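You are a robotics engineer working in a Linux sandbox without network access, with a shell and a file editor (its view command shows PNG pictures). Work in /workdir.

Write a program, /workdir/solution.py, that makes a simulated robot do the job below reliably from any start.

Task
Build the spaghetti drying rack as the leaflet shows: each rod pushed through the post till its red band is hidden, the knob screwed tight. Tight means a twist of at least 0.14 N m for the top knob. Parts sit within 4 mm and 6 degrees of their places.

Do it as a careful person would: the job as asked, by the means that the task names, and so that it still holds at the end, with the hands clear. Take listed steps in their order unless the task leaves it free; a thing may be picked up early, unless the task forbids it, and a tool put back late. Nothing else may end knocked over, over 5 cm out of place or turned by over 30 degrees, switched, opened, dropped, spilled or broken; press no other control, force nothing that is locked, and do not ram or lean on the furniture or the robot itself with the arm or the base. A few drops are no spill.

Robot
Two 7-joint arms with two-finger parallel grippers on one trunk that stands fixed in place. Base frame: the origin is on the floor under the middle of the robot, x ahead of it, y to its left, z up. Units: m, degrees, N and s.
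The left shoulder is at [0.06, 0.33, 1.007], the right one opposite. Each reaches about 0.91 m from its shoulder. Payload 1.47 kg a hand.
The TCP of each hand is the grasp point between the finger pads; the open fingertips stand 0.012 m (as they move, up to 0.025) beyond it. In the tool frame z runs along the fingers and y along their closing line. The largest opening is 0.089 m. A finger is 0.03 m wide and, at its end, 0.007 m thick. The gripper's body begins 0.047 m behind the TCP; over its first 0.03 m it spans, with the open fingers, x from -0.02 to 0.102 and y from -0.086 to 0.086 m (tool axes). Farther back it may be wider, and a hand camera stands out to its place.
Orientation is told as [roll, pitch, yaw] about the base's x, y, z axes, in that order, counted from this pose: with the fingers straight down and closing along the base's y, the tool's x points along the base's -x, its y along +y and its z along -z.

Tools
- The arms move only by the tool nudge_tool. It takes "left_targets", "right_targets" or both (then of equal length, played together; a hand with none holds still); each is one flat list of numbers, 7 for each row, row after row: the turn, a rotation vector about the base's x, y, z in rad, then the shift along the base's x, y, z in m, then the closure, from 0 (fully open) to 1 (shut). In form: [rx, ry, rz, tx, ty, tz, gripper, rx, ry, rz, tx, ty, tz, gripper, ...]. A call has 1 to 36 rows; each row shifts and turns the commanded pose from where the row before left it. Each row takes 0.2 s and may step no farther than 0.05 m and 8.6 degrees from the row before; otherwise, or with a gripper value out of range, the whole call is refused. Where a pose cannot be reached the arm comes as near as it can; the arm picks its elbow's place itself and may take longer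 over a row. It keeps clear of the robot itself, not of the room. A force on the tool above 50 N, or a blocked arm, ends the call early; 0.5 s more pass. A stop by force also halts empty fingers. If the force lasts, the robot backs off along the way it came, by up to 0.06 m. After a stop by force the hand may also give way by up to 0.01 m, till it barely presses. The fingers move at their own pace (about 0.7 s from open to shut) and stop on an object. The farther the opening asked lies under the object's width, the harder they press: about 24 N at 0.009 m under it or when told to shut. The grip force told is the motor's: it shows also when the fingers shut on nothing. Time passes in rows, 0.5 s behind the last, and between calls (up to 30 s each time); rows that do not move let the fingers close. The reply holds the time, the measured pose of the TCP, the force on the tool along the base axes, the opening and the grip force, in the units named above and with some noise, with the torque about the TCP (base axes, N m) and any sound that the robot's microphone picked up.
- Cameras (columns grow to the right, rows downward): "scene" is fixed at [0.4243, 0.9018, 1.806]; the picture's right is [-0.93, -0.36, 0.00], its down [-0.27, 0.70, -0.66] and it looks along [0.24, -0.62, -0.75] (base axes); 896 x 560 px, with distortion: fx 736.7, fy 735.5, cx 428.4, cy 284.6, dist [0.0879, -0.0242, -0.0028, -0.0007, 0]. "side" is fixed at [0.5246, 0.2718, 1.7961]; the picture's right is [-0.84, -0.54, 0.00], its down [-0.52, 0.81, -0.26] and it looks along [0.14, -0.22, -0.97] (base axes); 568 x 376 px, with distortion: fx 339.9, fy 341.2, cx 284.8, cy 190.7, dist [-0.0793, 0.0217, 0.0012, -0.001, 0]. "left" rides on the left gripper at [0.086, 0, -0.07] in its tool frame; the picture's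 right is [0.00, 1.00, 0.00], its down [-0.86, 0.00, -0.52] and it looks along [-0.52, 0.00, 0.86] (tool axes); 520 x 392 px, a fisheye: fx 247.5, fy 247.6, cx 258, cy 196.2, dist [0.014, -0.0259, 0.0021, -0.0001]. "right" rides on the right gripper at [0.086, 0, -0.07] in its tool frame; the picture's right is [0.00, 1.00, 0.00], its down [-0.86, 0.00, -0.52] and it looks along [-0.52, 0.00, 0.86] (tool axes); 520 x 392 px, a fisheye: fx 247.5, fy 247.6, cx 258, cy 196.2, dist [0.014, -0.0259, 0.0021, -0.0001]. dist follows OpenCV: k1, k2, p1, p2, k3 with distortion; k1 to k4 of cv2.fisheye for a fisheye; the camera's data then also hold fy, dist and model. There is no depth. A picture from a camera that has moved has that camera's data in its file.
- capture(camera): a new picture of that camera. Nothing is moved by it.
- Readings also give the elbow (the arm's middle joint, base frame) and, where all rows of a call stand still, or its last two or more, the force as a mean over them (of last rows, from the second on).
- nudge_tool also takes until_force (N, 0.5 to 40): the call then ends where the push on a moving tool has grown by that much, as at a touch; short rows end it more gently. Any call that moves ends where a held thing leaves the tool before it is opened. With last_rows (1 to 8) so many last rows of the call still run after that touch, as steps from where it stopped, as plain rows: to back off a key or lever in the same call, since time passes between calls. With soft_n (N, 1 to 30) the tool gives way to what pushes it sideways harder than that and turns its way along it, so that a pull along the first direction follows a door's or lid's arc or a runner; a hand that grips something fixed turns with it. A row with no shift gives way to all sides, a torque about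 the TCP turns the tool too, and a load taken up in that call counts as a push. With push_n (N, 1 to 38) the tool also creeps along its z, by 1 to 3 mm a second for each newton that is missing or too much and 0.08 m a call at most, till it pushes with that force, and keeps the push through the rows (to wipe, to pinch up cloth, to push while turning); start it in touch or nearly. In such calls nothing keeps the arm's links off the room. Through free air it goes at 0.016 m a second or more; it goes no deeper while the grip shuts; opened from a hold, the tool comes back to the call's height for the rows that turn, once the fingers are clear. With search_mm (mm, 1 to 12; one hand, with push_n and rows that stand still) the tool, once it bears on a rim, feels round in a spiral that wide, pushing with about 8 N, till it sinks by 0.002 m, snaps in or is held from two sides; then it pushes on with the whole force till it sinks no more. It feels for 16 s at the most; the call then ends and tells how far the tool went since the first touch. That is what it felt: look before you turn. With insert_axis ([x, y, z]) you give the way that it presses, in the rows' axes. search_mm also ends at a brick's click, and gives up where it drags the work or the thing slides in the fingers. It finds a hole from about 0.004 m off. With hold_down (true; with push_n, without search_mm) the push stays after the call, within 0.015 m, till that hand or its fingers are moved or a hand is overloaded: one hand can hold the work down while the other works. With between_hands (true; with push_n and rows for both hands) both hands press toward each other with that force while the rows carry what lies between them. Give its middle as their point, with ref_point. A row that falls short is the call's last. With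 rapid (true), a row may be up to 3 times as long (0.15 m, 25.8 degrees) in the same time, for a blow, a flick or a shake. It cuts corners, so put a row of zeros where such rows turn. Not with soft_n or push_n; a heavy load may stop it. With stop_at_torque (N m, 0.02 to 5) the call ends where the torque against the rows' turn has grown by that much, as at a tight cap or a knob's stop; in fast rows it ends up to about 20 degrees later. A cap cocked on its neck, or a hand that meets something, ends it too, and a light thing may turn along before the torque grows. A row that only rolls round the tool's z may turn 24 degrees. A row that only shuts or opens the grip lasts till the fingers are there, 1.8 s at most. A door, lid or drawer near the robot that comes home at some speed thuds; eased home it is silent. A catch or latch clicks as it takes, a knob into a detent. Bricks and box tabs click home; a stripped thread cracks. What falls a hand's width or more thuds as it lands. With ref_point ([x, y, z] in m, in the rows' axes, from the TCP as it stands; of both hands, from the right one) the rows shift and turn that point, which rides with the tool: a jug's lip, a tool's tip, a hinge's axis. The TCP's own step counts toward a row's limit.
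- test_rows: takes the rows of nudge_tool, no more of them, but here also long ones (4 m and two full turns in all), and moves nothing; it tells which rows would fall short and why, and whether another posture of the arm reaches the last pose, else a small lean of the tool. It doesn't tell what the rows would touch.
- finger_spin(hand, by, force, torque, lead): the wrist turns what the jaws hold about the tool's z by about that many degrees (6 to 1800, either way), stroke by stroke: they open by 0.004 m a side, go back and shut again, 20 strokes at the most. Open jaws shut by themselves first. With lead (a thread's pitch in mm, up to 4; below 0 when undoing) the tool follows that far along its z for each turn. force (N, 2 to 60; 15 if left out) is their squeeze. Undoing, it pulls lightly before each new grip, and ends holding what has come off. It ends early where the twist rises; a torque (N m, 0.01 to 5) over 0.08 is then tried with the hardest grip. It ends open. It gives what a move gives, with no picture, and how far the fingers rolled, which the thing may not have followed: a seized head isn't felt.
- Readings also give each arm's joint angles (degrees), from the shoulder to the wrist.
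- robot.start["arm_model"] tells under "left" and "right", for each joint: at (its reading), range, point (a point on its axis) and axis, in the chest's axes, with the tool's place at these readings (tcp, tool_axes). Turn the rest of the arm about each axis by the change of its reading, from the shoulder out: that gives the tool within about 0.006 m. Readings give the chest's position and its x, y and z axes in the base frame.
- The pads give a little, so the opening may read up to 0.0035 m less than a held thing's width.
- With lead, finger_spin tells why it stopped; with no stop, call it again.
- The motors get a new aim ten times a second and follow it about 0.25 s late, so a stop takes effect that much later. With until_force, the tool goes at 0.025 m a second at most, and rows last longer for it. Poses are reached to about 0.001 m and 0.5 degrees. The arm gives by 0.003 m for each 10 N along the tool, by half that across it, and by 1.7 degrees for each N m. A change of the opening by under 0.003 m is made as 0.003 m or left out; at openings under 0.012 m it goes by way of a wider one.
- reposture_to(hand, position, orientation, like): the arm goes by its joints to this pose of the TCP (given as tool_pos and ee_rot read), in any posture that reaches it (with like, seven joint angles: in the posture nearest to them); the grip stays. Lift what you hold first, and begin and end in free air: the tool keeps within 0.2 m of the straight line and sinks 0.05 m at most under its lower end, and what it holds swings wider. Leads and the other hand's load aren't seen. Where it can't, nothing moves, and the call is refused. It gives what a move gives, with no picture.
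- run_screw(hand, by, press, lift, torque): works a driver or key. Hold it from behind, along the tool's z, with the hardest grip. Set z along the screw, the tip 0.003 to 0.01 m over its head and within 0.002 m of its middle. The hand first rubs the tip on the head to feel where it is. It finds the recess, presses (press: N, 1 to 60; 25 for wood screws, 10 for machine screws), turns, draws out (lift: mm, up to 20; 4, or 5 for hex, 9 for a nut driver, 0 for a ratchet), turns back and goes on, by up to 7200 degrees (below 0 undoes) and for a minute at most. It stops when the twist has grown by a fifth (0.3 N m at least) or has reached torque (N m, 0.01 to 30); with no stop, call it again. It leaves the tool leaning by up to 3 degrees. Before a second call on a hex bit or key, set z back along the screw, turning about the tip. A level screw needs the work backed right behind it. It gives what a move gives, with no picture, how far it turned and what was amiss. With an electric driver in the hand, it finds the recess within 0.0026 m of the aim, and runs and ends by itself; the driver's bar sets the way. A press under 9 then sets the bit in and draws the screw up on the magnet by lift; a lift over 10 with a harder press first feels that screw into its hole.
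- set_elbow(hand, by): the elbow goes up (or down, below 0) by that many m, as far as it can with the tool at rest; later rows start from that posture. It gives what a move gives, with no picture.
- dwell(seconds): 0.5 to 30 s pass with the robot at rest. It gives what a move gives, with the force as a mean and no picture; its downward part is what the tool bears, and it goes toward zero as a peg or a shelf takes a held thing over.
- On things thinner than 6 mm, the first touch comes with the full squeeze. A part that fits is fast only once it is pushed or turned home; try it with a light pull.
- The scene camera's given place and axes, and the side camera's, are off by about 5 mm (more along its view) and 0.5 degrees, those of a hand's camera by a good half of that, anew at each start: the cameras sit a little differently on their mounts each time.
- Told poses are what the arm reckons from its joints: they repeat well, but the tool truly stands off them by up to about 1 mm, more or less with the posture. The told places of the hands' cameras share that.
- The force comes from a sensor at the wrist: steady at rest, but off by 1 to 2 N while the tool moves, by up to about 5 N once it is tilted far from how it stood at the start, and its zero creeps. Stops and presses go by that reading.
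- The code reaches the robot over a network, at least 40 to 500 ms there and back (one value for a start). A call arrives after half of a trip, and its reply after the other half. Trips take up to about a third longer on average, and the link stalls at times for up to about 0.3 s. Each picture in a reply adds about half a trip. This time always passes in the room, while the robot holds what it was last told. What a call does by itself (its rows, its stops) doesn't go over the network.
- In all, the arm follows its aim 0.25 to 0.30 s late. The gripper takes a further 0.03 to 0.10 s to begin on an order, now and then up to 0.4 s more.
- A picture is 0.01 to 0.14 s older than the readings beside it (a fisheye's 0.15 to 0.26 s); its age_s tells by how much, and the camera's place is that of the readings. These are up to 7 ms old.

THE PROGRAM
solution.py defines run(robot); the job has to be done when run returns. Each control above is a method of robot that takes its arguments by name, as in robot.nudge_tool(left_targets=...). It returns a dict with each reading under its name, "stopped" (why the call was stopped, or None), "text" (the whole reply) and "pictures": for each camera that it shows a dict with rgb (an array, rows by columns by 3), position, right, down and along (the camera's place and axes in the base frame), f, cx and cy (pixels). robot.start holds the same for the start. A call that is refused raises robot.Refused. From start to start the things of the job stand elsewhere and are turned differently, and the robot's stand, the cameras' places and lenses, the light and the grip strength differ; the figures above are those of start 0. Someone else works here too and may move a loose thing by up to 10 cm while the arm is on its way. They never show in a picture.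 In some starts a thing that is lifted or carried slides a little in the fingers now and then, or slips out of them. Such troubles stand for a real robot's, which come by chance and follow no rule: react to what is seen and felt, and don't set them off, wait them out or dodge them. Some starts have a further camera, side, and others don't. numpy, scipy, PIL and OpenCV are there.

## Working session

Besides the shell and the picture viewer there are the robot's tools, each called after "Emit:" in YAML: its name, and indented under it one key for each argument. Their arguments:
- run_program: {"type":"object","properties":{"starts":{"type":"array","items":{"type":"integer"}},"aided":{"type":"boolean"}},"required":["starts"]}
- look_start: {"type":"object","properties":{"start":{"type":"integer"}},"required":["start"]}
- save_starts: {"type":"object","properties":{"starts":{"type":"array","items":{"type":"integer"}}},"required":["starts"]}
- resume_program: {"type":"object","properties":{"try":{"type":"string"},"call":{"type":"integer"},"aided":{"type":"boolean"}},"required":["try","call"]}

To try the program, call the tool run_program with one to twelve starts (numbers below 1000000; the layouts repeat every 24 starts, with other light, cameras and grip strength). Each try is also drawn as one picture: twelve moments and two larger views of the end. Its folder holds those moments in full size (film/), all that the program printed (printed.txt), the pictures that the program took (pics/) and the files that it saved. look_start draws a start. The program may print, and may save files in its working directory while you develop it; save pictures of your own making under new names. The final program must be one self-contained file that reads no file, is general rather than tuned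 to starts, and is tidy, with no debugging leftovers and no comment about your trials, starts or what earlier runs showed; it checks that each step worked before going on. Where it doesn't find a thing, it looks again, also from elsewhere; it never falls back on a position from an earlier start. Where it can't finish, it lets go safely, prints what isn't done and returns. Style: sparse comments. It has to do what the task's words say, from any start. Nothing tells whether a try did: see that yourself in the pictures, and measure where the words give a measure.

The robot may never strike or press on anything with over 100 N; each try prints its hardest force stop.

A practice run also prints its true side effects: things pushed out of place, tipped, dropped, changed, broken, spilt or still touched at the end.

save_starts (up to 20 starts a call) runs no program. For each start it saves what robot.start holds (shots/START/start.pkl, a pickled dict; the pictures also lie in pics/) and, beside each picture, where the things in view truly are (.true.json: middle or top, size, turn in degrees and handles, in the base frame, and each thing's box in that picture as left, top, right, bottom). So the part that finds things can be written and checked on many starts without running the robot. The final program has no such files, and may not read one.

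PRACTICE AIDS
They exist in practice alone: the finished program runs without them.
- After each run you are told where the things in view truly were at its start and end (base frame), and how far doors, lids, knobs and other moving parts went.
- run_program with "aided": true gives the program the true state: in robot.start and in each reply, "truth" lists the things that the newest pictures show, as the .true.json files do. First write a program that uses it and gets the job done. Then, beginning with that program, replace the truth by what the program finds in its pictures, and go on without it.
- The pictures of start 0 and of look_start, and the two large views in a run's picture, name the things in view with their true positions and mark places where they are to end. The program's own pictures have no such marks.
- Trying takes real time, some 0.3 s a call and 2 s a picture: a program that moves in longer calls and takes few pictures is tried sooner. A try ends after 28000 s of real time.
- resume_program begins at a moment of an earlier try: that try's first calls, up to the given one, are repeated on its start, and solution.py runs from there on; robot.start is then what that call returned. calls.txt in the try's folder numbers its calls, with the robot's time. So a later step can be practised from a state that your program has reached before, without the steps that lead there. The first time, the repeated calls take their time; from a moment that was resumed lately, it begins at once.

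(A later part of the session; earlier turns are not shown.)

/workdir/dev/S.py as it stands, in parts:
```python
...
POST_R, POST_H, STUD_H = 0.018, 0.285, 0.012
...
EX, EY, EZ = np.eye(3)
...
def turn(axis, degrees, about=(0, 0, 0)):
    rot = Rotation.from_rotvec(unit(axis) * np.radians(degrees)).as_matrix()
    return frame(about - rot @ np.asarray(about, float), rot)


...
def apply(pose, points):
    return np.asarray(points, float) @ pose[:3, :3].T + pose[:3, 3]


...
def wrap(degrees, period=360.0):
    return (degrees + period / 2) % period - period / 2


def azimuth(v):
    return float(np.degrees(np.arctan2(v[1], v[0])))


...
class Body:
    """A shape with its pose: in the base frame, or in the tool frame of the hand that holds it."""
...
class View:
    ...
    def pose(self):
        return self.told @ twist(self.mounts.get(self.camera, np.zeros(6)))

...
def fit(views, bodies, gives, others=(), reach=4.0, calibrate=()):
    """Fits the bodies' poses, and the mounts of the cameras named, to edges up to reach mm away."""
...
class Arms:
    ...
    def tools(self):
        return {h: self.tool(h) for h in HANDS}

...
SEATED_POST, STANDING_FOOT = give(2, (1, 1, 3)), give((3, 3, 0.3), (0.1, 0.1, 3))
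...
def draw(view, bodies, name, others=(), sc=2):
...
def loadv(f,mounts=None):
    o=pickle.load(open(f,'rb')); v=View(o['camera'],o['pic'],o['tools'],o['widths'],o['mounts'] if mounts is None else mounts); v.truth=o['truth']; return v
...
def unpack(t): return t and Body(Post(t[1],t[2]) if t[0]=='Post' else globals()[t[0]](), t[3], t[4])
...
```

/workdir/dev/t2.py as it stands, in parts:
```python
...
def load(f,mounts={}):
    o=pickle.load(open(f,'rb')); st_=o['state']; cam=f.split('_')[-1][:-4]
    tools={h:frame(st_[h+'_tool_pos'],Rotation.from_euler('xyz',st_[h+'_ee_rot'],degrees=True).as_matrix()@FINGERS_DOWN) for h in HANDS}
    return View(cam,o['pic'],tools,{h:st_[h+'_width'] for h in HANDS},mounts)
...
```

```bash
cd /workdir; cat src/c_fit.py; sed -n 1,206p src/d_find.py
```

```text
# ---------------------------------------------------------------- pictures and model fitting

class Body:
    """A shape with its pose: in the base frame, or in the tool frame of the hand that holds it."""

    def __init__(self, shape, pose, hand=None):
        self.shape, self.pose, self.hand = shape, pose, hand
        self.score = 0.0

    def world(self, tools):
        return self.pose if self.hand is None else tools[self.hand] @ self.pose

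    def solids(self, tools):
        return placed(self.world(tools), self.shape.solids)

    def pivot(self):
        """The frame, on the body, in which fits move it: its own, or the pads' if it is held."""
        return np.eye(4) if self.hand is None else inv(self.pose) @ shift(z=0.018)

    @property
    def at(self):
        return self.pose[:3, 3]

    @property
    def middle(self):
        return apply(self.pose, (0, 0, self.shape.middle))

    @property
    def axis(self):
        return self.pose[:3, :3] @ self.shape.axis


def solids_of(bodies, tools):
    return [solid for body in bodies for solid in body.solids(tools)]


class View:
    def __init__(self, camera, picture, tools, widths, mounts):
        self.camera, self.tools, self.widths, self.mounts = camera, tools, widths, mounts
        self.rgb = np.ascontiguousarray(picture['rgb'][..., :3])
        self.focal = np.array([picture['f'], picture.get('fy', picture['f'])])
        self.centre = np.array([picture['cx'], picture['cy']])
        self.dist = np.r_[picture.get('dist', []), np.zeros(5)]
        self.fisheye = picture.get('model') == 'fisheye'
        axes = np.array([picture['right'], picture['down'], picture['along']]).T
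        self.told = frame(picture['position'], Rotation.from_matrix(axes).as_matrix())
        self.solids = [(at, half + 0.002) for h in tools
                       for at, half in placed(tools[h], gripper_solids(widths[h]) + [HAND_CAMERA] * (h != camera))]
        self.image = self.rgb.astype(np.float32) * np.float32(170 / max(np.percentile(self.rgb[..., 0], 92), 60))

    @property
    def pose(self):
        return self.told @ twist(self.mounts.get(self.camera, np.zeros(6)))

    def lens(self, points):
        x, y, z = np.moveaxis(points, -1, 0)
        k = self.dist
        if self.fisheye:
            r = np.maximum(np.hypot(x, y), 1e-9)
            t = np.arctan2(r, z)
            t2 = np.minimum(t * t, 2.0)
            s = t * (1 + t2 * (k[0] + t2 * (k[1] + t2 * (k[2] + t2 * k[3])))) / r
            u, v = x * s, y * s
        else:
            x, y = x / np.maximum(z, 1e-3), y / np.maximum(z, 1e-3)
            r2 = np.minimum(x * x + y * y, 2.0)
            s = 1 + r2 * (k[0] + r2 * (k[1] + r2 * k[4]))
            u = x * s + 2 * k[2] * x * y + k[3] * (r2 + 2 * x * x)
            v = y * s + k[2] * (r2 + 2 * y * y) + 2 * k[3] * x * y
        return np.stack([u, v], -1) * self.focal + self.centre

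    def project(self, points):
        return self.lens(apply(inv(self.pose), points))

    def inside(self, px, margin=4):
        size = np.array(self.rgb.shape[1::-1])
        ok = ((px > margin) & (px < size - 1 - margin)).all(-1)
        return ok & (norm(px - self.centre, axis=-1) < 0.49 * size[0] - margin) if self.fisheye else ok

    def sample(self, px):
        px = px.astype(np.float32)
        return cv2.remap(self.image, px[..., 0], px[..., 1], cv2.INTER_CUBIC, borderMode=cv2.BORDER_REPLICATE)

    def edge_offsets(self, px, normal, colour, reach):
        """Offset along each normal to the best edge of the expected kind, and that edge's strength."""
        span = np.ceil(reach.max()) + 2
        s = np.arange(-span, span + 0.01, 0.5)
        line = px[:, None] + s[:, None] * normal[:, None]
        along = normal[:, None, ::-1] * (-1, 1)
        profile = sum(self.sample(line + o * along) for o in (-1, 0, 1)) / 3
        slope, s = profile[:, 3:] - profile[:, :-3], (s[3:] + s[:-3]) / 2
        size = norm(slope, axis=2)
        falls = (slope * colour[:, None]).sum(2) <= -0.04 * size * norm(colour, axis=1)[:, None]
        peaks = (size[:, 1:-1] >= size[:, 2:]) & (size[:, 1:-1] >= size[:, :-2]) & falls[:, 1:-1]
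        far = abs(s[1:-1]) / reach[:, None]
        merit = np.sqrt(size[:, 1:-1]) * peaks * np.exp(-0.5 * far ** 2) * (far < 1.4)
        rows, best = np.arange(len(px)), merit.argmax(1) + 1
        a, b, c = size[rows, best - 1], size[rows, best], size[rows, best + 1]
        offset = s[best] + np.clip(0.25 * (a - c) / np.minimum(a - 2 * b + c, -1e-6), -0.25, 0.25)
        return offset, b * (merit.max(1) > 0)


def trace(view, body, scene):
    """The body's visible edges: points in the camera's frame, colours, normals in the picture, slopes, worths."""
    world, camera = body.world(view.tools), view.pose
    local, eye = inv(camera) @ world, camera[:3, 3]
    edges = body.shape.edges(inv(local)[:3, 3])
    edges = edges[view.inside(view.lens(apply(local, edges[:, :3])))]
    points = apply(world, edges[:, :3])
    alike = first_hit(points, eye, solids_of([b for b in scene if b.shape.colour == body.shape.colour], view.tools))
    unlike = view.solids + solids_of([b for b in scene if b.shape.colour != body.shape.colour], view.tools)
    visible = (alike > 0.995) & ~hidden(points, eye, unlike)
    edges = edges[visible]
    faint = np.isfinite(alike[visible]) & (edges[:, 9:] == body.shape.colour).all(1)
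    edges[faint, 9:] = ANY
    seen = moved(edges, local)
    px = view.lens(seen[:, :3])
    slopes = np.stack([(view.lens(seen[:, :3] + 1e-5 * e) - px) / 1e-5 for e in np.eye(3)], -1)
    normal = unit(np.einsum('nij,nj->ni', slopes, seen[:, 3:6]))[:, ::-1] * (-1, 1)
    normal *= np.where(np.einsum('ni,nij,nj->n', normal, slopes, seen[:, 6:9]) < 0, -1, 1)[:, None]
    gradient = np.einsum('ni,nij->nj', normal, slopes)
    return seen[:, :3], edges[:, 9:], normal, gradient, np.where(faint, 0.25, 1.0)


def measure(view, body, scene, reach):
    """For the body's visible edges: pixel errors, search ranges, strengths, worths, and slopes for twists."""
    points, colour, normal, gradient, worth = trace(view, body, scene)
    if not len(points):
        return *np.zeros((4, 0)), *np.zeros((2, 0, 6))
    ranges = np.clip(np.hypot(reach * 1e-3 * norm(gradient, axis=1), 1.3), 0, 24)
    offset, strength = view.edge_offsets(view.lens(points), normal, colour, ranges)
    pivot = inv(view.pose) @ body.world(view.tools) @ body.pivot()
    own = gradient @ pivot[:3, :3]
    return (offset, ranges, np.clip((strength - 5) / 15, 0, 1), worth,
            np.hstack([own, np.cross(apply(inv(pivot), points), own)]),
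            -np.hstack([gradient, np.cross(points, gradient)]))


def slide(views, body, shifts, others=()):
    """Moves the body by the one of these shifts, in its own axes, at which its edges show best."""
    merit = np.zeros(len(shifts))
    for view in views:
        points, colour, normal, *_ = trace(view, body, [body] + [b for b in others if b is not body])
        if len(points):
            px = view.lens(points + (shifts @ (inv(view.pose) @ body.world(view.tools))[:3, :3].T)[:, None])
            fall = ((view.sample(px - 1.5 * normal) - view.sample(px + 1.5 * normal)) * colour).sum(2)
            merit += np.tanh(fall / 40).sum(1)
    body.pose = body.pose @ frame(shifts[merit.argmax()])
    return merit.max()


def along(axis, span, step=0.002):
    return np.outer(np.arange(-span, span + step / 2, step), axis)


def give(mm, degrees):
    """How far a fit may move a body along and about its own axes."""
    return np.r_[np.broadcast_to(mm, 3) * 1e-3, np.radians(np.broadcast_to(degrees, 3))]


MOUNT_GIVE = give(3, 0.35)


def fit(views, bodies, gives, others=(), reach=4.0, calibrate=()):
    """Fits the bodies' poses, and the mounts of the cameras named, to edges up to reach mm away."""
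    sigma = np.concatenate(list(gives) + [MOUNT_GIVE] * len(calibrate))
    scene, mounts = list(bodies) + [b for b in others if b not in bodies], views[0].mounts
    state = np.concatenate([np.zeros(6 * len(bodies))] + [mounts[c] for c in calibrate])
    for reach in (reach, 0.7 * reach, 0.45 * reach, min(0.25 * reach, 1.5), 0.6):
        found = []
        for i, body in enumerate(bodies):
            for view in views:
                *numbers, own, camera = measure(view, body, scene, reach)
                rows = np.zeros((len(own), len(sigma) // 6, 6))
                rows[:, i] = own
                if view.camera in calibrate:
                    rows[:, len(bodies) + calibrate.index(view.camera)] = camera
                found.append((*numbers, np.full(len(own), i), rows.reshape(len(own), len(sigma))))
        error, ranges, strength, worth, owner, slopes = map(np.concatenate, zip(*found))
        change = np.zeros(len(sigma))
        for scale in (1.0, 0.7, 0.5, 0.35, 0.35):
            w = strength * worth / (1 + ((error - slopes @ change) / (scale * ranges)) ** 2) ** 2
            information = slopes.T @ (w[:, None] * slopes) + np.diag(sigma ** -2.0)
            change = np.linalg.solve(information, slopes.T @ (w * error) - state / sigma ** 2)
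        state = state + change
        for body, step in zip(bodies, change.reshape(-1, 6)):
            body.pose = body.pose @ body.pivot() @ twist(step) @ inv(body.pivot())
        mounts.update(zip(calibrate, state.reshape(-1, 6)[len(bodies):]))
    good = worth * np.sqrt(strength) * np.exp(-0.5 * ((error - slopes @ change) / (0.6 * ranges)) ** 2)
    for i, body in enumerate(bodies):
        body.score = float(good[owner == i].sum() / max(worth[owner == i].sum(), 20))


# ---------------------------------------------------------------- finding the parts

CELL = 0.003
GRID = np.stack(np.meshgrid(np.arange(0.35, 1.1, CELL), np.arange(-0.75, 0.75, CELL), 0, indexing='ij'), -1)[:, :, 0]
YAWS = range(0, 180, 3)


def top_down(view, z, known=(), step=1):
    """The picture laid on the level plane at z; nan where that is out of sight or a known body is seen."""
    points, coarse = GRID[::step, ::step] + z * EZ, GRID[::4, ::4] + z * EZ
    px = view.project(points)
    covered = first_hit(coarse.reshape(-1, 3), view.pose[:3, 3], view.solids + solids_of(known, view.tools)) < np.inf
    covered = cv2.resize(covered.reshape(coarse.shape[:2]).astype(np.float32), points.shape[1::-1])
    return np.where((view.inside(px) & (covered < 0.2))[..., None], view.sample(px), np.nan).astype(np.float32)


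def woodness(colour):
    return np.clip((colour[..., 0] - colour[..., 2]) / 60, 0, 1) * np.clip(colour[..., 1] / 140, 0, 1)


def redness(colour):
    return np.clip(3 * (colour[..., 0] - 2 * colour[..., 1] + colour[..., 2]) / (colour.sum(-1) + 30), 0, 1)


def agreed(views, z, quality, known=()):
    """How much of a quality the plane at z has in all the views that show it."""
    return np.nan_to_num(np.fmin.reduce([quality(top_down(view, z, known)) for view in views]))


def part_level(views):
    """The height at which the views agree best on where there is wood."""
    def agreement(z):
        maps = np.array([woodness(top_down(view, z, step=2)) for view in views]) ** 2
        maps = maps[:, np.isfinite(maps).sum(0) >= 2]
        return np.nanmin(maps, 0).sum() / np.nanmax(maps, 0).sum()
    coarse = max(np.arange(0.62, 0.9, 0.02), key=agreement)
    return max(coarse + np.arange(-0.015, 0.016, 0.005), key=agreement)


def bare_table(views, z):
    """The cells at which some view shows the table's green."""
    ahead = (abs(GRID[..., 0] - 0.7) < 0.2) & (abs(GRID[..., 1]) < 0.6)
    bare = np.zeros(GRID.shape[:2], bool)
    for view in views:
        colour = top_down(view, z)
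        green = (colour[..., 1] - colour[..., 0]) / (colour.sum(-1) + 10)
        bare |= green > max(np.nanpercentile(np.r_[green[ahead], 0], 90) - 0.045, 0.02)
    bare = cv2.morphologyEx(cv2.medianBlur(bare.astype(np.uint8), 5), cv2.MORPH_CLOSE, np.ones((5, 5)))
    return bare > 0


def footprint(body, margin):
    """The cells under a body."""
    cells = np.zeros(GRID.shape[:2], bool)
    for at, half in placed(body.pose, UpperFoot.solids if isinstance(body.shape, LowerFoot) else body.shape.solids):
        cells |= (abs(apply(inv(at), GRID + at[2, 3] * EZ)) < half + margin).all(-1)
    return cells


def bar_scores(image, length, width, margin, yaws=YAWS):
    """For each yaw and cell, how much brighter a rectangle there is than its border."""
    r = np.arange(-int(length / 2 / CELL) - 8, int(length / 2 / CELL) + 9) * CELL
    offsets, scores = np.stack(np.meshgrid(r, r, 0, indexing='ij'), -1)[:, :, 0], []
    for yaw in yaws:
        u, v = abs(offsets @ bearing(yaw)) - length / 2, abs(offsets @ bearing(yaw + 90)) - width / 2
        inner = np.clip(0.5 - np.maximum(u, v) / CELL, 0, 1)
        sides, ends = (u < 0) & (v > CELL / 2) & (v < margin), (v < 0) & (u > CELL / 2) & (u < margin)
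        kernel = inner / inner.sum() - 0.7 * sides / sides.sum() - 0.3 * ends / ends.sum()
        scores.append(cv2.filter2D(image, -1, kernel))
    return np.array(scores)


def peaks(scores, length, width, count, least):
    """The best places and yaws, each more than a length or a width from the others."""
    best, which = scores.max(0), scores.argmax(0)
    for _ in range(count):
        i = np.unravel_index(best.argmax(), best.shape)
        if best[i] < least:
            return
        yaw, away = YAWS[which[i]], GRID - GRID[i]
        best[(abs(away @ bearing(yaw)) < length) & (abs(away @ bearing(yaw + 90)) < width)] = -1
        yield GRID[i], yaw


def best_of(bodies):
    return max(bodies, key=lambda body: body.score, default=None)


def foot_at(views, shape, point, yaw, known):
    foot = Body(shape, upright(point - FOOT_H * EZ, yaw))
    fit(views, [foot], [give((12, 12, 8), (0.5, 3, 5))], known, reach=10)
    slide(views, foot, along(EX, 0.03), known)
    fit(views, [foot], [give(6, (1, 3, 3))], known)
    return foot


def post_at(views, point, yaw, known):
    """Tries the post both ways round and at every roll."""
    line = Body(Post([0] * RODS), lying(point, yaw) @ shift(z=-0.13))
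    fit(views, [line], [give((12, 8, 12), (3, 5, 12))], known, reach=10)
    ways = [line.pose, line.pose @ turn(EY, 180, (0, 0, 0.13))]
    posts = [Body(Post(), way @ turn(EZ, roll)) for way in ways for roll in range(-90, 90, 15)]
    post = max(posts, key=lambda body: slide(views, body, along(EZ, 0.05), known))
    fit(views, [post], [give(4, (2, 2, 10))], known)
    return post


def knob_at(views, point, known):
    """Tries the knob standing, on its head and on its side."""
    middle = shift(z=-KNOB_H / 2)
    ways = [frame(point), frame(point) @ turn(EX, 180)] + [lying(point, yaw) for yaw in range(0, 360, 30)]
    knobs = [Body(Knob(), way @ middle) for way in ways]
    for knob in knobs:
        fit(views, [knob], [give(8, (8, 8, 0.1))], known, reach=8)
    return best_of(knobs)


def find_bars(views, table, shapes, known):
    """Finds the feet and the post; a shape that is not seen is left out."""
    level, candidates, found = table + FOOT_H, [], []
    wood = cv2.morphologyEx(agreed(views, level, woodness, known), cv2.MORPH_CLOSE, np.ones((5, 5)))
    for point, yaw in peaks(bar_scores(wood, 0.27, 0.041, 0.012), 0.16, 0.03, 8, 0.1):
        point = point + level * EZ
        for shape in shapes:
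            if isinstance(shape, Post):
                candidates.append(post_at(views, point, yaw, known))
            else:
                candidates += [foot_at(views, shape, point, yaw + turned, known)
                               for turned in ((0, 90) if isinstance(shape, Cross) else (0,))]
    for body in sorted(candidates, key=lambda body: -body.score):
        taken = any(body.shape.name == other.shape.name or same_place(body, other) for other in found)
        if body.score > 0.5 and not taken:
            found.append(body)
    return found


def same_place(a, b):
    return norm(a.middle - b.middle) < 0.025 and abs(a.axis @ b.axis) > 0.9


def find_rods(views, table, known, rods):
    """Finds loose rods other than those given."""
    rods, count = list(rods), len(rods)
    for view in views:
        colour = np.nan_to_num(top_down(view, table + 0.02, known))
        bands = bar_scores(redness(colour), BAND_L, 2 * ROD_R, 0.009)
        sticks = bar_scores(woodness(colour), ROD_L, 2 * ROD_R, 0.009)
        for point, yaw in peaks(np.sqrt(np.clip(bands, 0, 1) * np.clip(sticks, 0, 1)), 0.03, 0.009, 14, 0.12):
            rod = Body(Rod(), lying(point + (table + 0.02) * EZ, yaw))
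            fit([view], [rod], [give((5, 8, 5), (3, 3, 0.1))], known, reach=6)
            fit([view], [rod], [give((2, 4, 2), (2, 1, 0.1))], known, reach=2)
            sight = unit(rod.at - view.pose[:3, 3])
            if rod.score > 0.7 and all(norm(np.cross(other.at - rod.at, sight)) > 0.011 for other in rods):
                rods.append(rod)
    return rods[count:]


def band_offset(views, hole, known):
    """How far along the hole a rod's band is from the middle, going by the red that shows; 0 if none does."""
    places = np.arange(-ROD_L / 2, ROD_L / 2, 0.001)
    points, red = apply(hole, np.outer(places, EZ) + (ROD_R - 0.001) * EY), np.zeros(len(places), bool)
    for view in views:
        px = view.project(points)
        seen = view.inside(px) & ~hidden(points, view.pose[:3, 3], view.solids + solids_of(known, view.tools))
        red |= seen & (redness(view.sample(px[None])[0]) > 0.45)
    runs = np.split(places, np.flatnonzero(np.diff(red)) + 1)[int(not red[0])::2]
    band = max(runs, key=len, default=())
    if len(band) < 2:
        return 0.0
    outer = band[abs(band).argmax()]
    return outer - np.sign(outer) * BAND_L / 2


def threaded_rods(view, post, known):
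    """The rods in the post as this view shows them; None for one of which no end is seen."""
    rods = [Body(Rod(), post.pose @ hole_frame(k) @ shift(y=ROD_R - HOLE_R, z=off))
            for k, off in enumerate(post.shape.rods)]
    scene = [body for body in known if body is not post] + [Body(Post(seated=True), post.pose)] + rods
    fit([view], rods, [give((1, 0.3, 0.1), (0.3, 3, 0.1))] * len(rods), scene, reach=8)
    for rod in rods:
        slide([view], rod, along(EZ, 0.03, 0.001), scene)
    fit([view], rods, [give((1, 0.3, 3), (0.3, 1, 0.1))] * len(rods), scene, reach=2)

    def seen(rod):
        ends = apply(rod.pose, [(0, ROD_R, s * (ROD_L / 2 + d)) for s in (-1, 1) for d in (-0.004, 0.004)])
        free = ~hidden(ends, view.pose[:3, 3], view.solids + solids_of(scene, view.tools))
        return rod.score > 0.5 and (free & view.inside(view.project(ends))).reshape(2, 2).all(1).any()

    return [rod if seen(rod) else None for rod in rods]


def stud_offset(view, post, knob, known):
    """The way from the knob's mouth to the stud's tip; only its part across the sight is sure."""
    top = Body(Stub(POST_R, 0.04, WOOD), post.pose @ shift(z=POST_H))
    neck = Body(Stub(NECK_R, 0.013, RED), knob.world(view.tools) @ turn(EX, 180))
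    fit([view], [top, neck], [give(2, 0.3)] * 2, known, reach=3)
    return apply(top.pose, STUD_H * EZ) - neck.at


def find_knob(views, table, known):
    level = table + 0.022
    blobs = bar_scores(agreed(views, level, redness, known), 0.028, 0.028, 0.015, yaws=[0])
    knob = best_of(knob_at(views, point + level * EZ, known) for point, _ in peaks(blobs, 0.03, 0.03, 3, 0.15))
    return knob if knob and knob.score > 0.45 else None
```

```bash
cd /workdir; cat dev/j1.py; cat dev/short.sh; cat dev/tr.sh; sed -n 95,175p src/b_shapes.py
```

```text
from S import *
import glob,re,sys
for d in sorted(glob.glob('../runs/027_*')+glob.glob('../runs/024_*')):
    L=open(d+'/log.txt').read().split('\n'); k=None; out=[]
    for i,l in enumerate(L):
        m=re.match(r'STEP rod (\d)',l)
        if m: k=int(m.group(1))
        if l.startswith('  feel right 16 ') and ' rack ' in L[i-1] and k:
            n=int(re.search(r'v(\d+)',L[i-1]).group(1)); v=loadv(f'{d}/v{n:03d}.pkl'); T=[t for t in v.truth if 'centre' in t]
            p=[t for t in T if t['name']=='rack post']; r=[t for t in T if t['name']=='drying rod' and abs(t['centre'][2]-.845-.021*k)<.006]
            if not p or not r: continue
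            mis=wrap(r[0]['yaw']-(p[0]['yaw']-100+20*k),180); j=0; nn=i
            while not L[nn].startswith(('STEP','Trouble')) and nn<len(L)-1 and 'band' not in L[nn]:
                j+=L[nn].startswith('  feel right') and 'True' in L[nn]; nn+=1
            out.append(f"{k}:{mis:+.0f}/{r[0].get('tilt',90)-90:+.0f}"+'*'*j)
    print(d[-11:],*out)
#!/bin/sh
# short.sh folder from to [width]
sed -n "$2,$3p" runs/$1/log.txt | sed -e 's/mm \[/ [/g' -e 's/deg / /g' -e 's/  */ /g' -e 's/\[ /[/g' -e 's/ \]/]/g' -e 's/-0\. /0 /g' -e 's/-0\.\]/0]/g' -e 's/0\. /0 /g' -e 's/0\.\]/0]/g' -e 's/, /,/g' -e 's/; the commanded pose is now the measured one//' | cut -c1-${4:-170}
#!/bin/sh
# tr.sh run [width]: trouble lines of a batch
for d in runs/$1_*; do echo "== $d $(tail -1 $d/log.txt)"; grep -nE "^Trouble|^Clearing|^Looking|Error|\[call|draw_near|rise|band -?[1-9]" $d/log.txt | sed -e 's/; the commanded pose is now the measured one//' -e 's/approached as far as the arm can//' -e 's/(1 is at the shoulder)//' -e 's/nudge_tool //' | cut -c1-${2:-150} | head -${3:-14}; done

    def edges(self, eye):
        return np.vstack([bar_edges(0.0, eye), mortise(MORTISE_W / 2, MORTISE_L / 2, FOOT_H, eye)])


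class Cross:
    """Both feet joined, in the lower foot's frame."""
    name, colour, axis, middle = 'feet', WOOD, EX, FOOT_H / 2
    rests, grips = FOOT_H / 2, (0.041, 0.049)
    solids = [box((0, 0, 0.014), (0.129, 0.022, 0.013), turn(EZ, a)) for a in (0, 90)]

    def edges(self, eye):
        across = turn(EZ, 90)
        return np.vstack([bar_edges(FOOT_W / 2, eye), moved(bar_edges(FOOT_W / 2, apply(inv(across), eye)), across),
                          mortise(MORTISE_L / 2, MORTISE_W / 2, FOOT_H, eye)])


class Post:
    """Origin at the shoulder, z towards the stud, x along the tenon; rods tells how far each rod is off centre."""
    name, colour, axis, middle = 'post', WOOD, EZ, 0.134
    rests, grips = POST_R, (0.031, 0.039)

    def __init__(self, rods=(), seated=False):
        self.rods, self.filled, self.seated = list(rods), len(rods), seated
        self.solids = round_bar(POST_R, 0.001, POST_H - 0.001) + [box((0, 0, POST_H + 0.006), (0.002, 0.002, 0.006))]
        if seated:
            self.solids += [box(off * EZ, (0.007, 0.006, ROD_L / 2), hole_frame(k)) for k, off in enumerate(rods)]
        else:
            self.solids.append(box((0, 0, -0.013), (0.01, 0.006, 0.0125)))

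    def edges(self, eye):
        edges = [flanks(POST_R, np.linspace(0.008, POST_H - 0.004, 44), eye), rim(POST_R, POST_H, 1, eye, 28)]
        t = np.arange(16) * np.pi / 8
        x, y = HOLE_R * np.cos(t), HOLE_R * np.sin(t)
        mouth = np.c_[x, y, np.sqrt(POST_R ** 2 - x ** 2)]
        tangents = unit(np.roll(mouth, -1, 0) - np.roll(mouth, 1, 0))
        normals = unit(mouth * (1, 0, 1))
        for k in range(self.filled, RODS):
            pose = hole_frame(k)
            if pose[:3, 2] @ eye < 0:
                pose = pose @ turn(EY, 180)
            facing = (unit(apply(inv(pose), eye) - mouth) * normals).sum(1) > 0.3
            edges.append(moved(outline(mouth, tangents, (0, 0, POST_R) - mouth, PALE, facing), pose))
        if not self.seated:
            edges.append(rim(POST_R, 0, -1, eye, 28))
            x, y, z = TENON_L / 2, TENON_W / 2, 0.0005 - TENON_H
            for s in (-1, 1):
                edges.append(straight_edge((-x, s * (y - 0.0005), z), (x, s * (y - 0.0005), z), -EZ, s * EY, eye, 8))
                edges.append(straight_edge((s * (x - 0.0005), -y, z), (s * (x - 0.0005), y, z), -EZ, s * EX, eye, 5))
                edges += [straight_edge((s * x, t * y, z), (s * x, t * y, 0), s * EX, t * EY, eye, 8) for t in (-1, 1)]
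        return np.vstack(edges)


class Rod:
    """Origin in its middle, z along it."""
    name, colour, axis, middle = 'rod', WOOD, EZ, 0.0
    rests, grips = ROD_R, (0.008, 0.014)
    solids = round_bar(ROD_R, 0.002 - ROD_L / 2, ROD_L / 2 - 0.002)

    def edges(self, eye):
        heights = np.linspace(0.02, ROD_L / 2 - 0.004, 18)
        edges = [flanks(ROD_R, np.r_[-heights, heights], eye), flanks(ROD_R, np.linspace(-0.01, 0.01, 4), eye, RED)]
        for s in (-1, 1):
            points, tangents, radial = circle(ROD_R, s * BAND_L / 2, 24)
            edges.append(outline(points, tangents, s * EZ, RED, (unit(eye - points) * radial).sum(1) > 0.3))
            edges.append(self.end(s, eye))
        return np.vstack(edges)

    @staticmethod
    def end(s, eye):
        """The silhouette of a chamfered end."""
        sight = unit(eye - s * ROD_L / 2 * EZ)
        cone = abs(sight[2]) < 0.7
        points, tangents, radial = circle(ROD_R - 0.0017 * cone, s * (ROD_L / 2 - 0.0017 * (not cone)), 24)
        lean = radial @ unit(sight * (1, 1, 0))
        return outline(points, tangents, s * EZ, WOOD, (lean if s * sight[2] < 0 else -lean) > 0.6)


class Knob:
    """Origin at the bore's mouth, z towards the head."""
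    name, colour, axis, middle = 'knob', RED, EZ, KNOB_H / 2
```

```bash
cd /workdir/dev; python3 j1.py; cd ..; sh dev/short.sh 027_start96 1 400 150 | grep -n "STEP rod 8" ; sh dev/short.sh 027_start96 1 400 150 | sed -n '/STEP rod 8/,/STEP the knob/p' | head -70
```

```text
024_start72 1:+0/-81 2:+1/-81 3:+1/-81 4:+1/-79 5:+1/-80 5:+2/-80 6:+1/-79 7:+0/-78*** 7:+1/-78 8:+0/-79 8:+1/-79
024_start73 1:+0/+33 2:+1/-80 3:+2/-80 4:+1/-81 4:+1/-80 5:+2/-78 6:+1/-79 6:+2/-79 7:+2/-79 8:+1/-79 9:+0/-12
024_start77 1:-1/-82 2:+0/-81 3:+1/-80 4:+1/-78 4:+2/-78 5:+1/-79 6:+0/-79 7:+1/-79 7:+1/-79 8:+0/-79 9:+1/-78*
024_start79 1:+0/-81 2:+0/-81 2:+0/-81 3:+1/-79 4:+1/-79 4:+1/-79 5:+0/-79 6:+1/-79 7:+1/-79 8:+1/-79 9:+0/-79
024_start80 1:+0/-79 2:+0/-79 2:+1/-79 3:+1/-79 3:+1/-79 4:+1/-79 4:+1/-79 5:+1/-78 6:+0/-79 7:+1/-79 8:+1/-78 9:+0/-79 9:+0/-79
024_start82 1:-1/-80 2:+0/-79 3:+0/-79 4:+0/-78 4:+0/-79 5:+0/-79 5:+1/-78 6:+0/-78 7:-1/-78 8:+0/-79 9:+1/-79 9:+0/-79
024_start85 1:+0/-81 2:+0/-81 3:+2/-80 4:+1/-80 5:+1/-79 6:+1/-79 7:+1/-78 8:+1/-79 9:+1/-79
024_start87 1:+0/-81 1:-1/-81 2:+0/-81 3:+0/-79 3:+0/-79 4:+1/-78 5:+1/-78 5:+1/-78 6:+0/-78 7:+0/-78
024_start89 1:+0/-82 2:-1/-81 3:+1/-79 4:+0/-78 4:+1/-78 5:+0/-78 5:+1/-79 6:+1/-79 6:+1/-79 7:+0/-79 8:+0/-79*** 8:+0/-78 9:+0/-79 9:+1/-79
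024_start90
024_start91 1:+0/-82 1:+1/-81 2:+1/-81 3:+1/-80 4:+1/-79 4:+1/-79 5:+1/-79 5:+1/-78 6:+1/-79 7:+1/-79 7:+1/-79 8:+1/-78 8:+1/-78 9:+0/-78
024_start92
27_start103 1:+0/-82 2:+0/-82 3:+0/-81 4:+1/-80 5:+0/-79 6:+1/-79 7:+0/-79 8:+1/-78 8:+1/-79 9:+5/-79******** 9:+2/-79**** 9:+0/-80 9:+0/-79
27_start104 1:+0/-82 1:+0/-81 2:+0/-81 2:+0/-81 3:+2/-80 4:+1/-79 5:+0/-79 6:+1/-78 6:+1/-78 7:+2/-79 7:+2/-79 8:+0/-79 9:+0/-79 9:+0/-79
27_start105 1:-1/-81 2:+1/-80 2:+1/-80 3:+1/-78 4:+1/-79 5:+1/-79 6:+1/-79 6:+2/-79 7:+1/-79 8:+1/-78 9:-1/-78 9:-1/-78
27_start110 1:+0/-81 2:+1/-88 3:+0/-79 3:+0/-79 4:+1/-79 5:+1/-79 6:+1/-78 7:+1/-79 8:+1/-78
27_start113 1:+0/-79 2:+0/-79 3:+1/-79 4:+1/-78 5:+0/-79 6:+0/-79 6:+1/-79 7:+1/-79 7:+1/-79 8:+0/-79 9:+1/-79 9:+1/-79
27_start114 1:+0/-82 2:+1/-79 2:+1/-79 3:+1/-79 3:+1/-79 4:+1/-79 5:+0/-79 6:+1/-78 7:+1/-78 8:+5/-79**** 8:+0/-78 9:+0/-79
27_start116 1:+0/-81 2:+0/-81 3:+1/-81 4:+0/-79 4:+0/-79 5:+0/-79 6:+1/-79 6:+1/-79 7:+1/-79 8:+1/-79 9:+0/-79
27_start117 1:+0/-81 1:+0/-81 2:+1/-81 2:+1/-81 3:+1/-81 4:+1/-70 4:+1/-70 5:+1/-81 5:+2/-81 6:+0/-78 7:+1/-78 7:+2/-78 8:+8/-79**** 8:+1/-31 8:+1/-31 9:+0/-79
27_start119 1:+0/-82 2:+0/-81 3:+1/-81 4:+1/-81 5:+1/-78 6:+1/-79 7:+0/-78 8:+0/-78 9:-1/-79
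027_start96 1:+0/-82 1:+1/-81 2:+1/-82 3:+1/-79 3:+2/-79 4:+1/-79 5:+1/-80 6:+1/-79 7:+1/-78 8:+7/-79**** 8:+1/-79 9:-1/-79
027_start98
027_start99
209:STEP rod 8 762.6 call 408
237:STEP rod 8 855.9 call 462
STEP rod 8 762.6 call 408
 v121 rack 0.98 [0.4 -0.4 0] [0 0 0] err [1,0,-1]; 0.85 [-0.7 0.1 -0.1] [0 -0.1 -0.3] err [1,0,-2]; tilt 0.2
 v122 rack 0.60 [0.6 0.3 0] [0 0 -1.8] err [0,0,-1]; 0.78 [0.1 -0.1 -0.1] [0 0 6.8] err [1,0,-2]; tilt 0.2
 spin -26 lift 0.0 -> -9; hand 88
 v123 rack 0.58 [2. -0.6 0] [0 0 -0.4] err [1,1,-1]; 0.77 [-0.1 0 0] [0 0 8.5] err [1,0,-3]; tilt 0.2
 spin -9 lift 0.0 -> -6; hand 79
 v124 refit rod 0.95 [1.6 0 -0.7] [0.1 -0.3 0] err [1,1,-1]
 v125 refit rod 0.96 [0 0.2 0.1] [0 0 0] err [1,1,-1]
 feel right 30 went 27.7 True F[-0.8 -0.3 -1.2]
 v126 hold rod 0.77 moved [0.2 0.2 0.3] [0 -0.4 0] err [1,1,0] w0.0116
 v127 hold rod 0.90 moved [-0.7 0.8 -0.1] [0 0.2 -0.1] err [1,1,-1] w0.0116
 v127 rack 0.18 [0.3 -0.1 -0.1] [0 0 0] err [2,1,-1]; 0.68 [0.3 -0.1 -0.1] [-0.2 -0.4 -1.8] err [0,1,-3]; tilt 0.3
 v128 hold rod 0.89 moved [0 -0.1 0.2] [0 0.2 0] err [0,1,-1] w0.0116
 v128 rack 0.22 [0.1 -0.1 0.1] [0 0 0] err [2,1,-1]; 0.71 [0.2 -0.1 0.1] [0.1 0 -2.7] err [1,0,-3]; tilt 0.3
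 feel right 16 went 16.8 False F[-0.2 0.8 -1.2]
 feel right 119 went 18.3 True F[-0.8 1. -1.1]
 feel right 101 went 8.3 True F[0.6 1.1 1.9]
 feel right 94 went 5.9 True F[-0.3 2.4 -1.]
 feel right 88 went 10.2 True F[0 1.2 -0.2]
 v129 hold rod 0.94 moved [-0.4 0.1 -0.2] [0.2 -0.2 -0.1] err [1,1,-1] w0.0116
 v129 rack 0.31 [0 0 0] [0 0 0] err [-1,-6,-1]; 0.27 [0 0 0] [0 0 0] err [-4,-14,-3]; tilt 0.3
Trouble with rod 8: the rack is not where it was.
 feel right 87 went 40.4 True F[-1.6 0 -1.2]
 feel right 60 went 60.0 False F[-0.9 -0.1 -1.2]
 feel left 60 went 59.5 False F[0.1 0.2 0.3]
 v132 rack 0.93 [4.4 5.8 -0.2] [0 0 -6.4] err [1,0,-1]; 0.79 [3.8 2.7 0.6] [-0.7 0.4 -1.7] err [1,-2,-1]; tilt 0.6
 band 0
 v134 survey [('fee',0.93,[1,0,-1]),('pos',0.79,[1,-2,-1]),('kno',0.88,[0,0,0]),('rod',0.24,[410,-92,-107])] rods 3
STEP rod 8 855.9 call 462
 v135 rack 0.86 [-0.3 0.6 0] [0 0 -0.3] err [0,0,-1]; 0.83 [-0.4 0.9 0] [0.1 0.1 0.2] err [1,-1,-1]; tilt 0.6
 v136 rack 0.94 [0.1 -0.2 0] [0 0 0.4] err [0,0,-1]; 0.80 [0 1. 0.1] [0.3 0 -0.4] err [1,-1,-1]; tilt 0.3
 v137 refit rod 0.95 [0 0.5 0.3] [0.1 0 0] err [1,1,0]
 v138 refit rod 0.95 [-0.1 -0.1 -0.1] [-0.1 0 0] err [1,0,0]
 feel right 30 went 29.2 False F[-1.2 0 0.8]
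 v139 hold rod 0.77 moved [0.3 -0.2 0.2] [0.1 -0.1 -0.1] err [1,1,0] w0.0116
 v140 hold rod 0.95 moved [-0.5 0.6 -0.2] [0 0 0] err [1,0,0] w0.0116
 v140 rack 0.94 [0.2 -0.1 0] [0 0 -0.1] err [1,0,-1]; 0.81 [0.4 -0.3 -0.6] [0.2 -0.1 1.1] err [1,-2,-2]; tilt 0.1
 v141 hold rod 0.93 moved [0.1 -0.1 0.1] [0 0.2 0] err [1,0,0] w0.0116
 v141 rack 0.95 [0.2 0.6 0] [0 0 0] err [1,1,-1]; 0.75 [0.3 -0.1 0.3] [-0.1 0 0.4] err [1,-1,-2]; tilt 0.2
 feel right 16 went 16.8 False F[-0.2 0.9 -0.7]
 feel right 120 went 119.6 False F[-0.5 0.5 -1.]
 v142 hold rod 0.83 moved [0.4 0.2 0.1] [0.2 -0.2 -0.1] err [1,1,0] w0.0116
 v142 rack 0.92 [-0.1 0.8 0] [0 0 0] err [0,1,-1]; 0.75 [-0.1 0.6 0.2] [-0.1 0.2 -0.7] err [1,-1,-2]; tilt 0.4
 feel right 17 went 18.1 False F[-0.4 1.1 -1.]
 feel right 1 went 0.1 False F[-0.2 1.1 -1.]
 v144 rack 0.94 [0 -1. 0] [0 0 0.1] err [1,0,-1]; 0.82 [0.1 0.6 0.3] [0.2 0 -0.5] err [1,0,-2]; tilt 0.3
 band 0
STEP rod 9 918.0 call 498
 v145 rack 0.97 [-0.1 -0.4 0] [0 0 0.1] err [1,0,-1]; 0.88 [0.5 0.3 -0.3] [0 -0.2 -0.1] err [1,0,-1]; tilt 0.1
 v146 rack 0.97 [-0.2 -0.2 0] [0 0 -0.1] err [1,-1,-1]; 0.74 [0.1 0.1 0] [0 0 -0.5] err [1,-1,-1]; tilt 0.1
 spin -25 lift 0.0 -> -25; hand 88
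 v147 rack 0.95 [-0.5 0.2 0] [0 0 -0.3] err [1,0,-1]; 0.75 [0 0.1 0] [0 0 -0.1] err [1,0,-2]; tilt 0.0
 spin 8 lift 0.0 -> 7; hand 95
 v148 refit rod 0.94 [0 0.5 0.3] [-0.1 0.1 0] err [1,0,0]
 v149 refit rod 0.97 [-0.1 -0.1 -0.1] [0.1 0 0] err [1,0,-1]
 feel right 30 went 29.2 False F[-1.1 -0.5 -0.2]
 v150 hold rod 0.77 moved [0.1 0.8 -0.1] [0 -0.2 -0.1] err [1,0,-1] w0.0116
 v151 hold rod 0.90 moved [-0.4 1. -0.1] [-0.1 0 0] err [1,1,-1] w0.0116
 v151 rack 0.95 [-0.2 0.1 0] [0 0 0.3] err [1,0,-1]; 0.71 [0 -0.1 -0.1] [0.2 -0.1 -0.2] err [1,-1,-1]; tilt 0.2
 v152 hold rod 0.90 moved [0.2 -0.1 0.1] [0.1 0.1 -0.1] err [1,1,0] w0.0116
 v152 rack 0.94 [-0.2 0.3 0] [0 0 0] err [0,1,-1]; 0.66 [-0.2 0.1 0.2] [0 0 0.5] err [1,-1,-1]; tilt 0.2
 feel right 16 went 16.3 False F[-0.2 0.9 -1.]
 feel right 120 went 119.3 False F[-0.8 0.7 -0.8]
 v153 hold rod 0.82 moved [0.1 -0.1 0.1] [0.1 -0.1 -0.1] err [0,1,-1] w0.0116
 v153 rack 0.98 [0 0.3 0] [0 0 0] err [1,1,-1]; 0.71 [-0.1 0.3 -0.2] [-0.3 0.1 -0.4] err [1,0,-1]; tilt 0.1
 feel right 19 went 19.1 False F[-0.2 0.8 -0.7]
 v155 rack 0.92 [0.1 -0.7 0] [0 0 -0.1] err [1,0,-1]; 0.76 [-0.1 0 0.5] [0.1 0.1 -1.2] err [1,0,-1]; tilt 0.0
 band 0
 repose right True [-78,-17,52,77,-143,-76,149] [-128,45,153,116,-32,65,18]
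STEP centring the rods up to rod 9 988.7 call 539
```

```bash
cd /workdir/dev; cat > y1.py <<'E'
from S import *
import sys
def T(v,n):
    t=[t for t in v.truth if t['name']==n and 'centre' in t]
    return t[0] if t else {}
for d,a,b in (('027_start96',119,130),('027_start103',0,0),):
    for n in range(a,b):
        v=loadv(f'../runs/{d}/v{n:03d}.pkl')
        print(n,v.camera,'lower',T(v,'lower foot').get('yaw'),'upper',T(v,'upper foot').get('yaw'),'post',T(v,'rack post').get('yaw'),T(v,'rack post').get('tilt'),'hand',round(azimuth(v.tools['left'][:3,0]),1))
S=pickle.load(open('../runs/027_start96/s763.pkl','rb'))
base,post,_=[unpack(t) for t in S['rack']]
print(azimuth(base.axis),azimuth(post.pose[:3,0]))
E
python3 y1.py; cd ..; grep -n "STEP rod [89]" runs/027_start{103,114,117}/log.txt
```

```text
119 left lower -140.0 upper 130.0 post 38.0 0 hand 84.8
120 right lower -140.0 upper 130.0 post 38.0 0 hand 84.8
121 left lower -140.0 upper 130.0 post 38.0 0 hand 114.7
122 left lower -156.0 upper 114.0 post 22.0 0 hand 89.0
123 left lower -164.0 upper 106.0 post 15.0 0 hand 79.6
124 right lower -164.0 upper 106.0 post 15.0 0 hand 79.5
125 right lower -164.0 upper 106.0 post 15.0 0 hand 79.5
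126 right lower -164.0 upper 106.0 post 15.0 0 hand 79.5
127 right lower -164.0 upper 106.0 post 15.0 0 hand 79.5
128 right lower -164.0 upper 106.0 post 15.0 0 hand 79.5
129 right lower -163.0 upper 107.0 post 17.0 3 hand 82.1
39.835665532231396 38.46413118805067
runs/027_start103/log.txt:206:STEP rod 8 874.9 call 418
runs/027_start103/log.txt:225:STEP rod 9 938.7 call 454
runs/027_start103/log.txt:261:STEP rod 9 1069.8 call 518
runs/027_start114/log.txt:273:STEP rod 8 1263.7 call 592
runs/027_start114/log.txt:302:STEP rod 8 1363.6 call 644
runs/027_start114/log.txt:320:STEP rod 9 1423.6 call 676
runs/027_start117/log.txt:238:STEP rod 8 930.0 call 497
runs/027_start117/log.txt:265:STEP rod 8 1013.9 call 547
runs/027_start117/log.txt:278:STEP rod 8 1090.6 call 590
runs/027_start117/log.txt:296:STEP rod 9 1150.8 call 624
```

```bash
cd /workdir/dev; cat > y2.py <<'E'
from S import *
S=pickle.load(open('../runs/027_start96/s763.pkl','rb'))
base,post,_=[unpack(t) for t in S['rack']]
v=loadv('../runs/027_start96/v121.pkl')
fit([v],[base,post],[STANDING_FOOT,SEATED_POST],[],3)
v=loadv('../runs/027_start96/v122.pkl'); top=apply(post.pose,POST_H*EZ)
for a in range(-26,3,4):
    t=Body(base.shape,turn(EZ,a,base.at)@base.pose); fit([v],[t],[STANDING_FOOT],[post],reach=4)
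    p=Body(post.shape,turn(EZ,a,top)@post.pose)
    t2=Body(base.shape,turn(EZ,a,base.at)@base.pose); fit([v],[t2],[STANDING_FOOT],[p],reach=4)
    print(a,round(t.score,2),round(wrap(azimuth(t.axis)-azimuth(base.axis)),1),round(t2.score,2),round(wrap(azimuth(t2.axis)-azimuth(base.axis)),1))
p=Body(post.shape,turn(EZ,-16,top)@post.pose); t=Body(base.shape,turn(EZ,-16,base.at)@base.pose)
draw(v,[t,p],'v/a.png',sc=2)
E
python3 y2.py
```

```text
-26 0.21 -24.6 0.15 -26.7
-22 0.35 -19.9 0.82 -16.3
-18 0.54 -16.1 0.99 -16.3
-14 0.53 -16.0 0.66 -16.2
-10 0.64 -9.2 0.42 -8.7
-6 0.65 -8.8 0.52 -8.5
-2 0.23 -1.9 0.21 -1.9
2 0.17 2.0 0.12 1.5
```

View /workdir/dev/v/a.png

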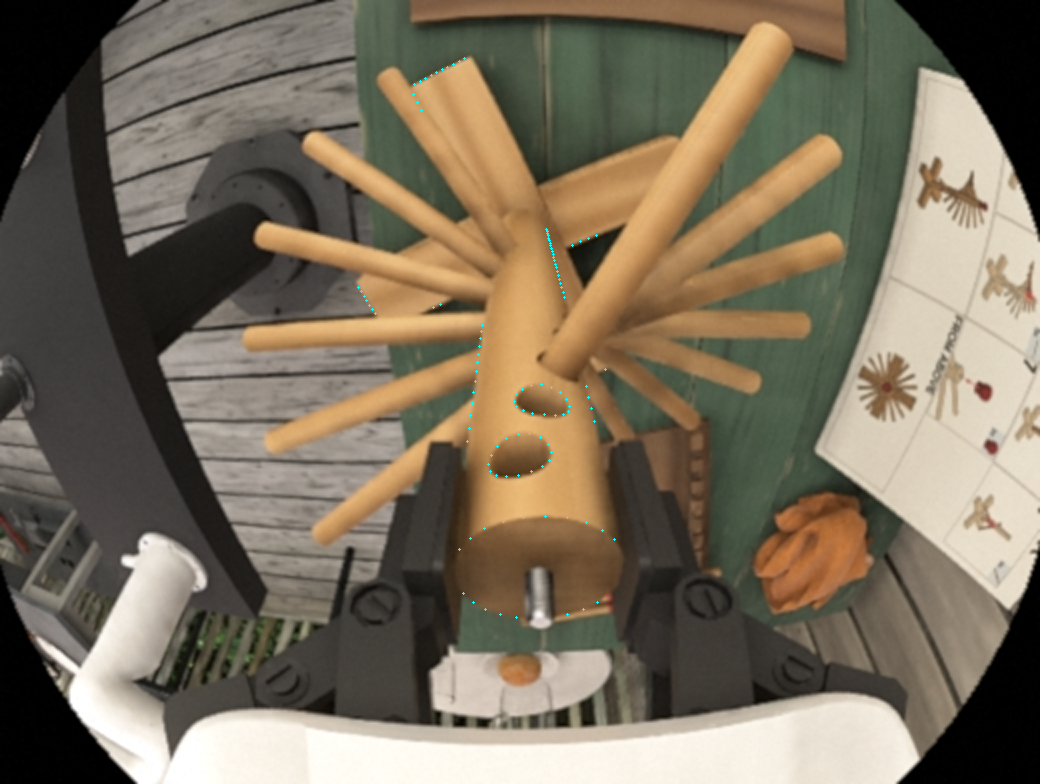

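```bash
cd /workdir; sh dev/tr.sh 027 170 30 | grep -E "^==|reach" ; grep -n "out of reach" runs/027_start105/log.txt | head -3; cat runs/027_start105/calls.txt | sed -n 1,6p | cut -c1-300
```

```text
== runs/027_start103 real 3492
== runs/027_start104 real 2947
== runs/027_start105 real 2938
95:  [call 196 t382.3]  ['right hand out of reach, : row 9 (row 9: joint 5, 7 at its end ; short by 0.0 m and 3.0 degrees)'] [-117, 0, 136, 133, -174, 11, 175]
96:Trouble with rod 3: the right hand did not arrive (out of reach).
== runs/027_start110 real 3343
113:  [call 251 t513.5]  ['right hand out of reach, : row 9 (row 9: joint 5, 7 at its end ; short by 0.004 m and 6.0 degrees)'] [-133, 0, 144, 134, -175, 12, 175]
114:Trouble with rod 3: the right hand did not arrive (out of reach).
151:  [call 328 t674.4]  ['right hand out of reach, : row 9 (row 9: joint 5 at its end ; short by 0.005 m and 6.0 degrees)'] [-113, 6, 121, 133, -175, 8, 170]
152:Trouble with rod 4: the right hand did not arrive (out of reach).
== runs/027_start113 real 2913
== runs/027_start114 real 3859
93:  [call 223 t482.4]  ['right hand out of reach, : row 11 (row 11: joint 5, 7 at its end ; short by 0.004 m and 7.0 degrees)'] [-125, 0, 145, 137, -173, 16, 175]
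94:Trouble with rod 2: the right hand did not arrive (out of reach).
112:  [call 264 t575.8]  ['right hand out of reach, : row 11 (row 11: joint 5, 7 at its end ; short by 0.001 m and 6.0 degrees)'] [-123, 2, 143, 138, -174, 14, 174]
113:Trouble with rod 2: the right hand did not arrive (out of reach).
160:  [call 384 t859.1]  ['right hand out of reach, : row 12 (row 12: joint 5 at its end ; short by 0.002 m and 5.0 degrees)'] [-100, 9, 116, 138, -175, 12, 166]
161:Trouble with rod 3: the right hand did not arrive (out of reach).
== runs/027_start116 real 3046
== runs/027_start117 real 3541
164:  [call 336 t630.2]  ['right hand out of reach, : row 11 (row 11: joint 5, 7 at its end ; short by 0.006 m and 5.0 degrees)'] [-122, 2, 133, 123, -173, 0, 172]
165:Trouble with rod 6: the right hand did not arrive (out of reach).
== runs/027_start119 real 2654
== runs/027_start96 real 3096
== runs/027_start98 real 2113
== runs/027_start99 real 1530
4:  [call 9 t25.1]  ['left hand out of reach, : row 1 (row 1: the arm is stretched; short by 0.004 m and 0.0 degrees)'] [-167, -71, 118, 31, -110, -87, 111]
14:  [call 40 t169.7]  ['left hand out of reach, : row 1 (row 1: joint 1, 6 at its end ; short by 0.005 m and 1.0 degrees)'] [-176, -70, 111, 29, -102, -94, 104]
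18:  [call 59 t236.0]  ['left hand out of reach, : row 1 (row 1: joint 1, 6 at its end ; short by 0.003 m and 1.0 degrees)'] [-176, -70, 110, 29, -102, -94, 104]
25:  [call 98 t366.7]  ['left hand out of reach, : row 1 (row 1: joint 1, 6 at its end ; short by 0.003 m and 1.0 degrees)'] [-174, -70, 110, 31, -103, -94, 103]
29:  [call 117 t431.3]  ['left hand out of reach, : row 1 (row 1: joint 1, 6 at its end ; short by 0.003 m and 1.0 degrees)'] [-176, -70, 110, 28, -102, -94, 105]
95:  [call 196 nudge_tool t382.3]  ['right hand out of reach, approached as far as the arm can: row 9 (row 9: joint 5, 7 at its end (1 is at the shoulder); short by 0.0 m and 3.0 degrees)'] [-117, 0, 136, 133, -174, 11, 175]
96:Trouble with rod 3: the right hand did not arrive (out of reach).
1 4.0 s reposture_to
2 8.3 s reposture_to
3 8.4 s capture
4 8.7 s capture
5 8.9 s capture
6 17.6 s test_rows
```

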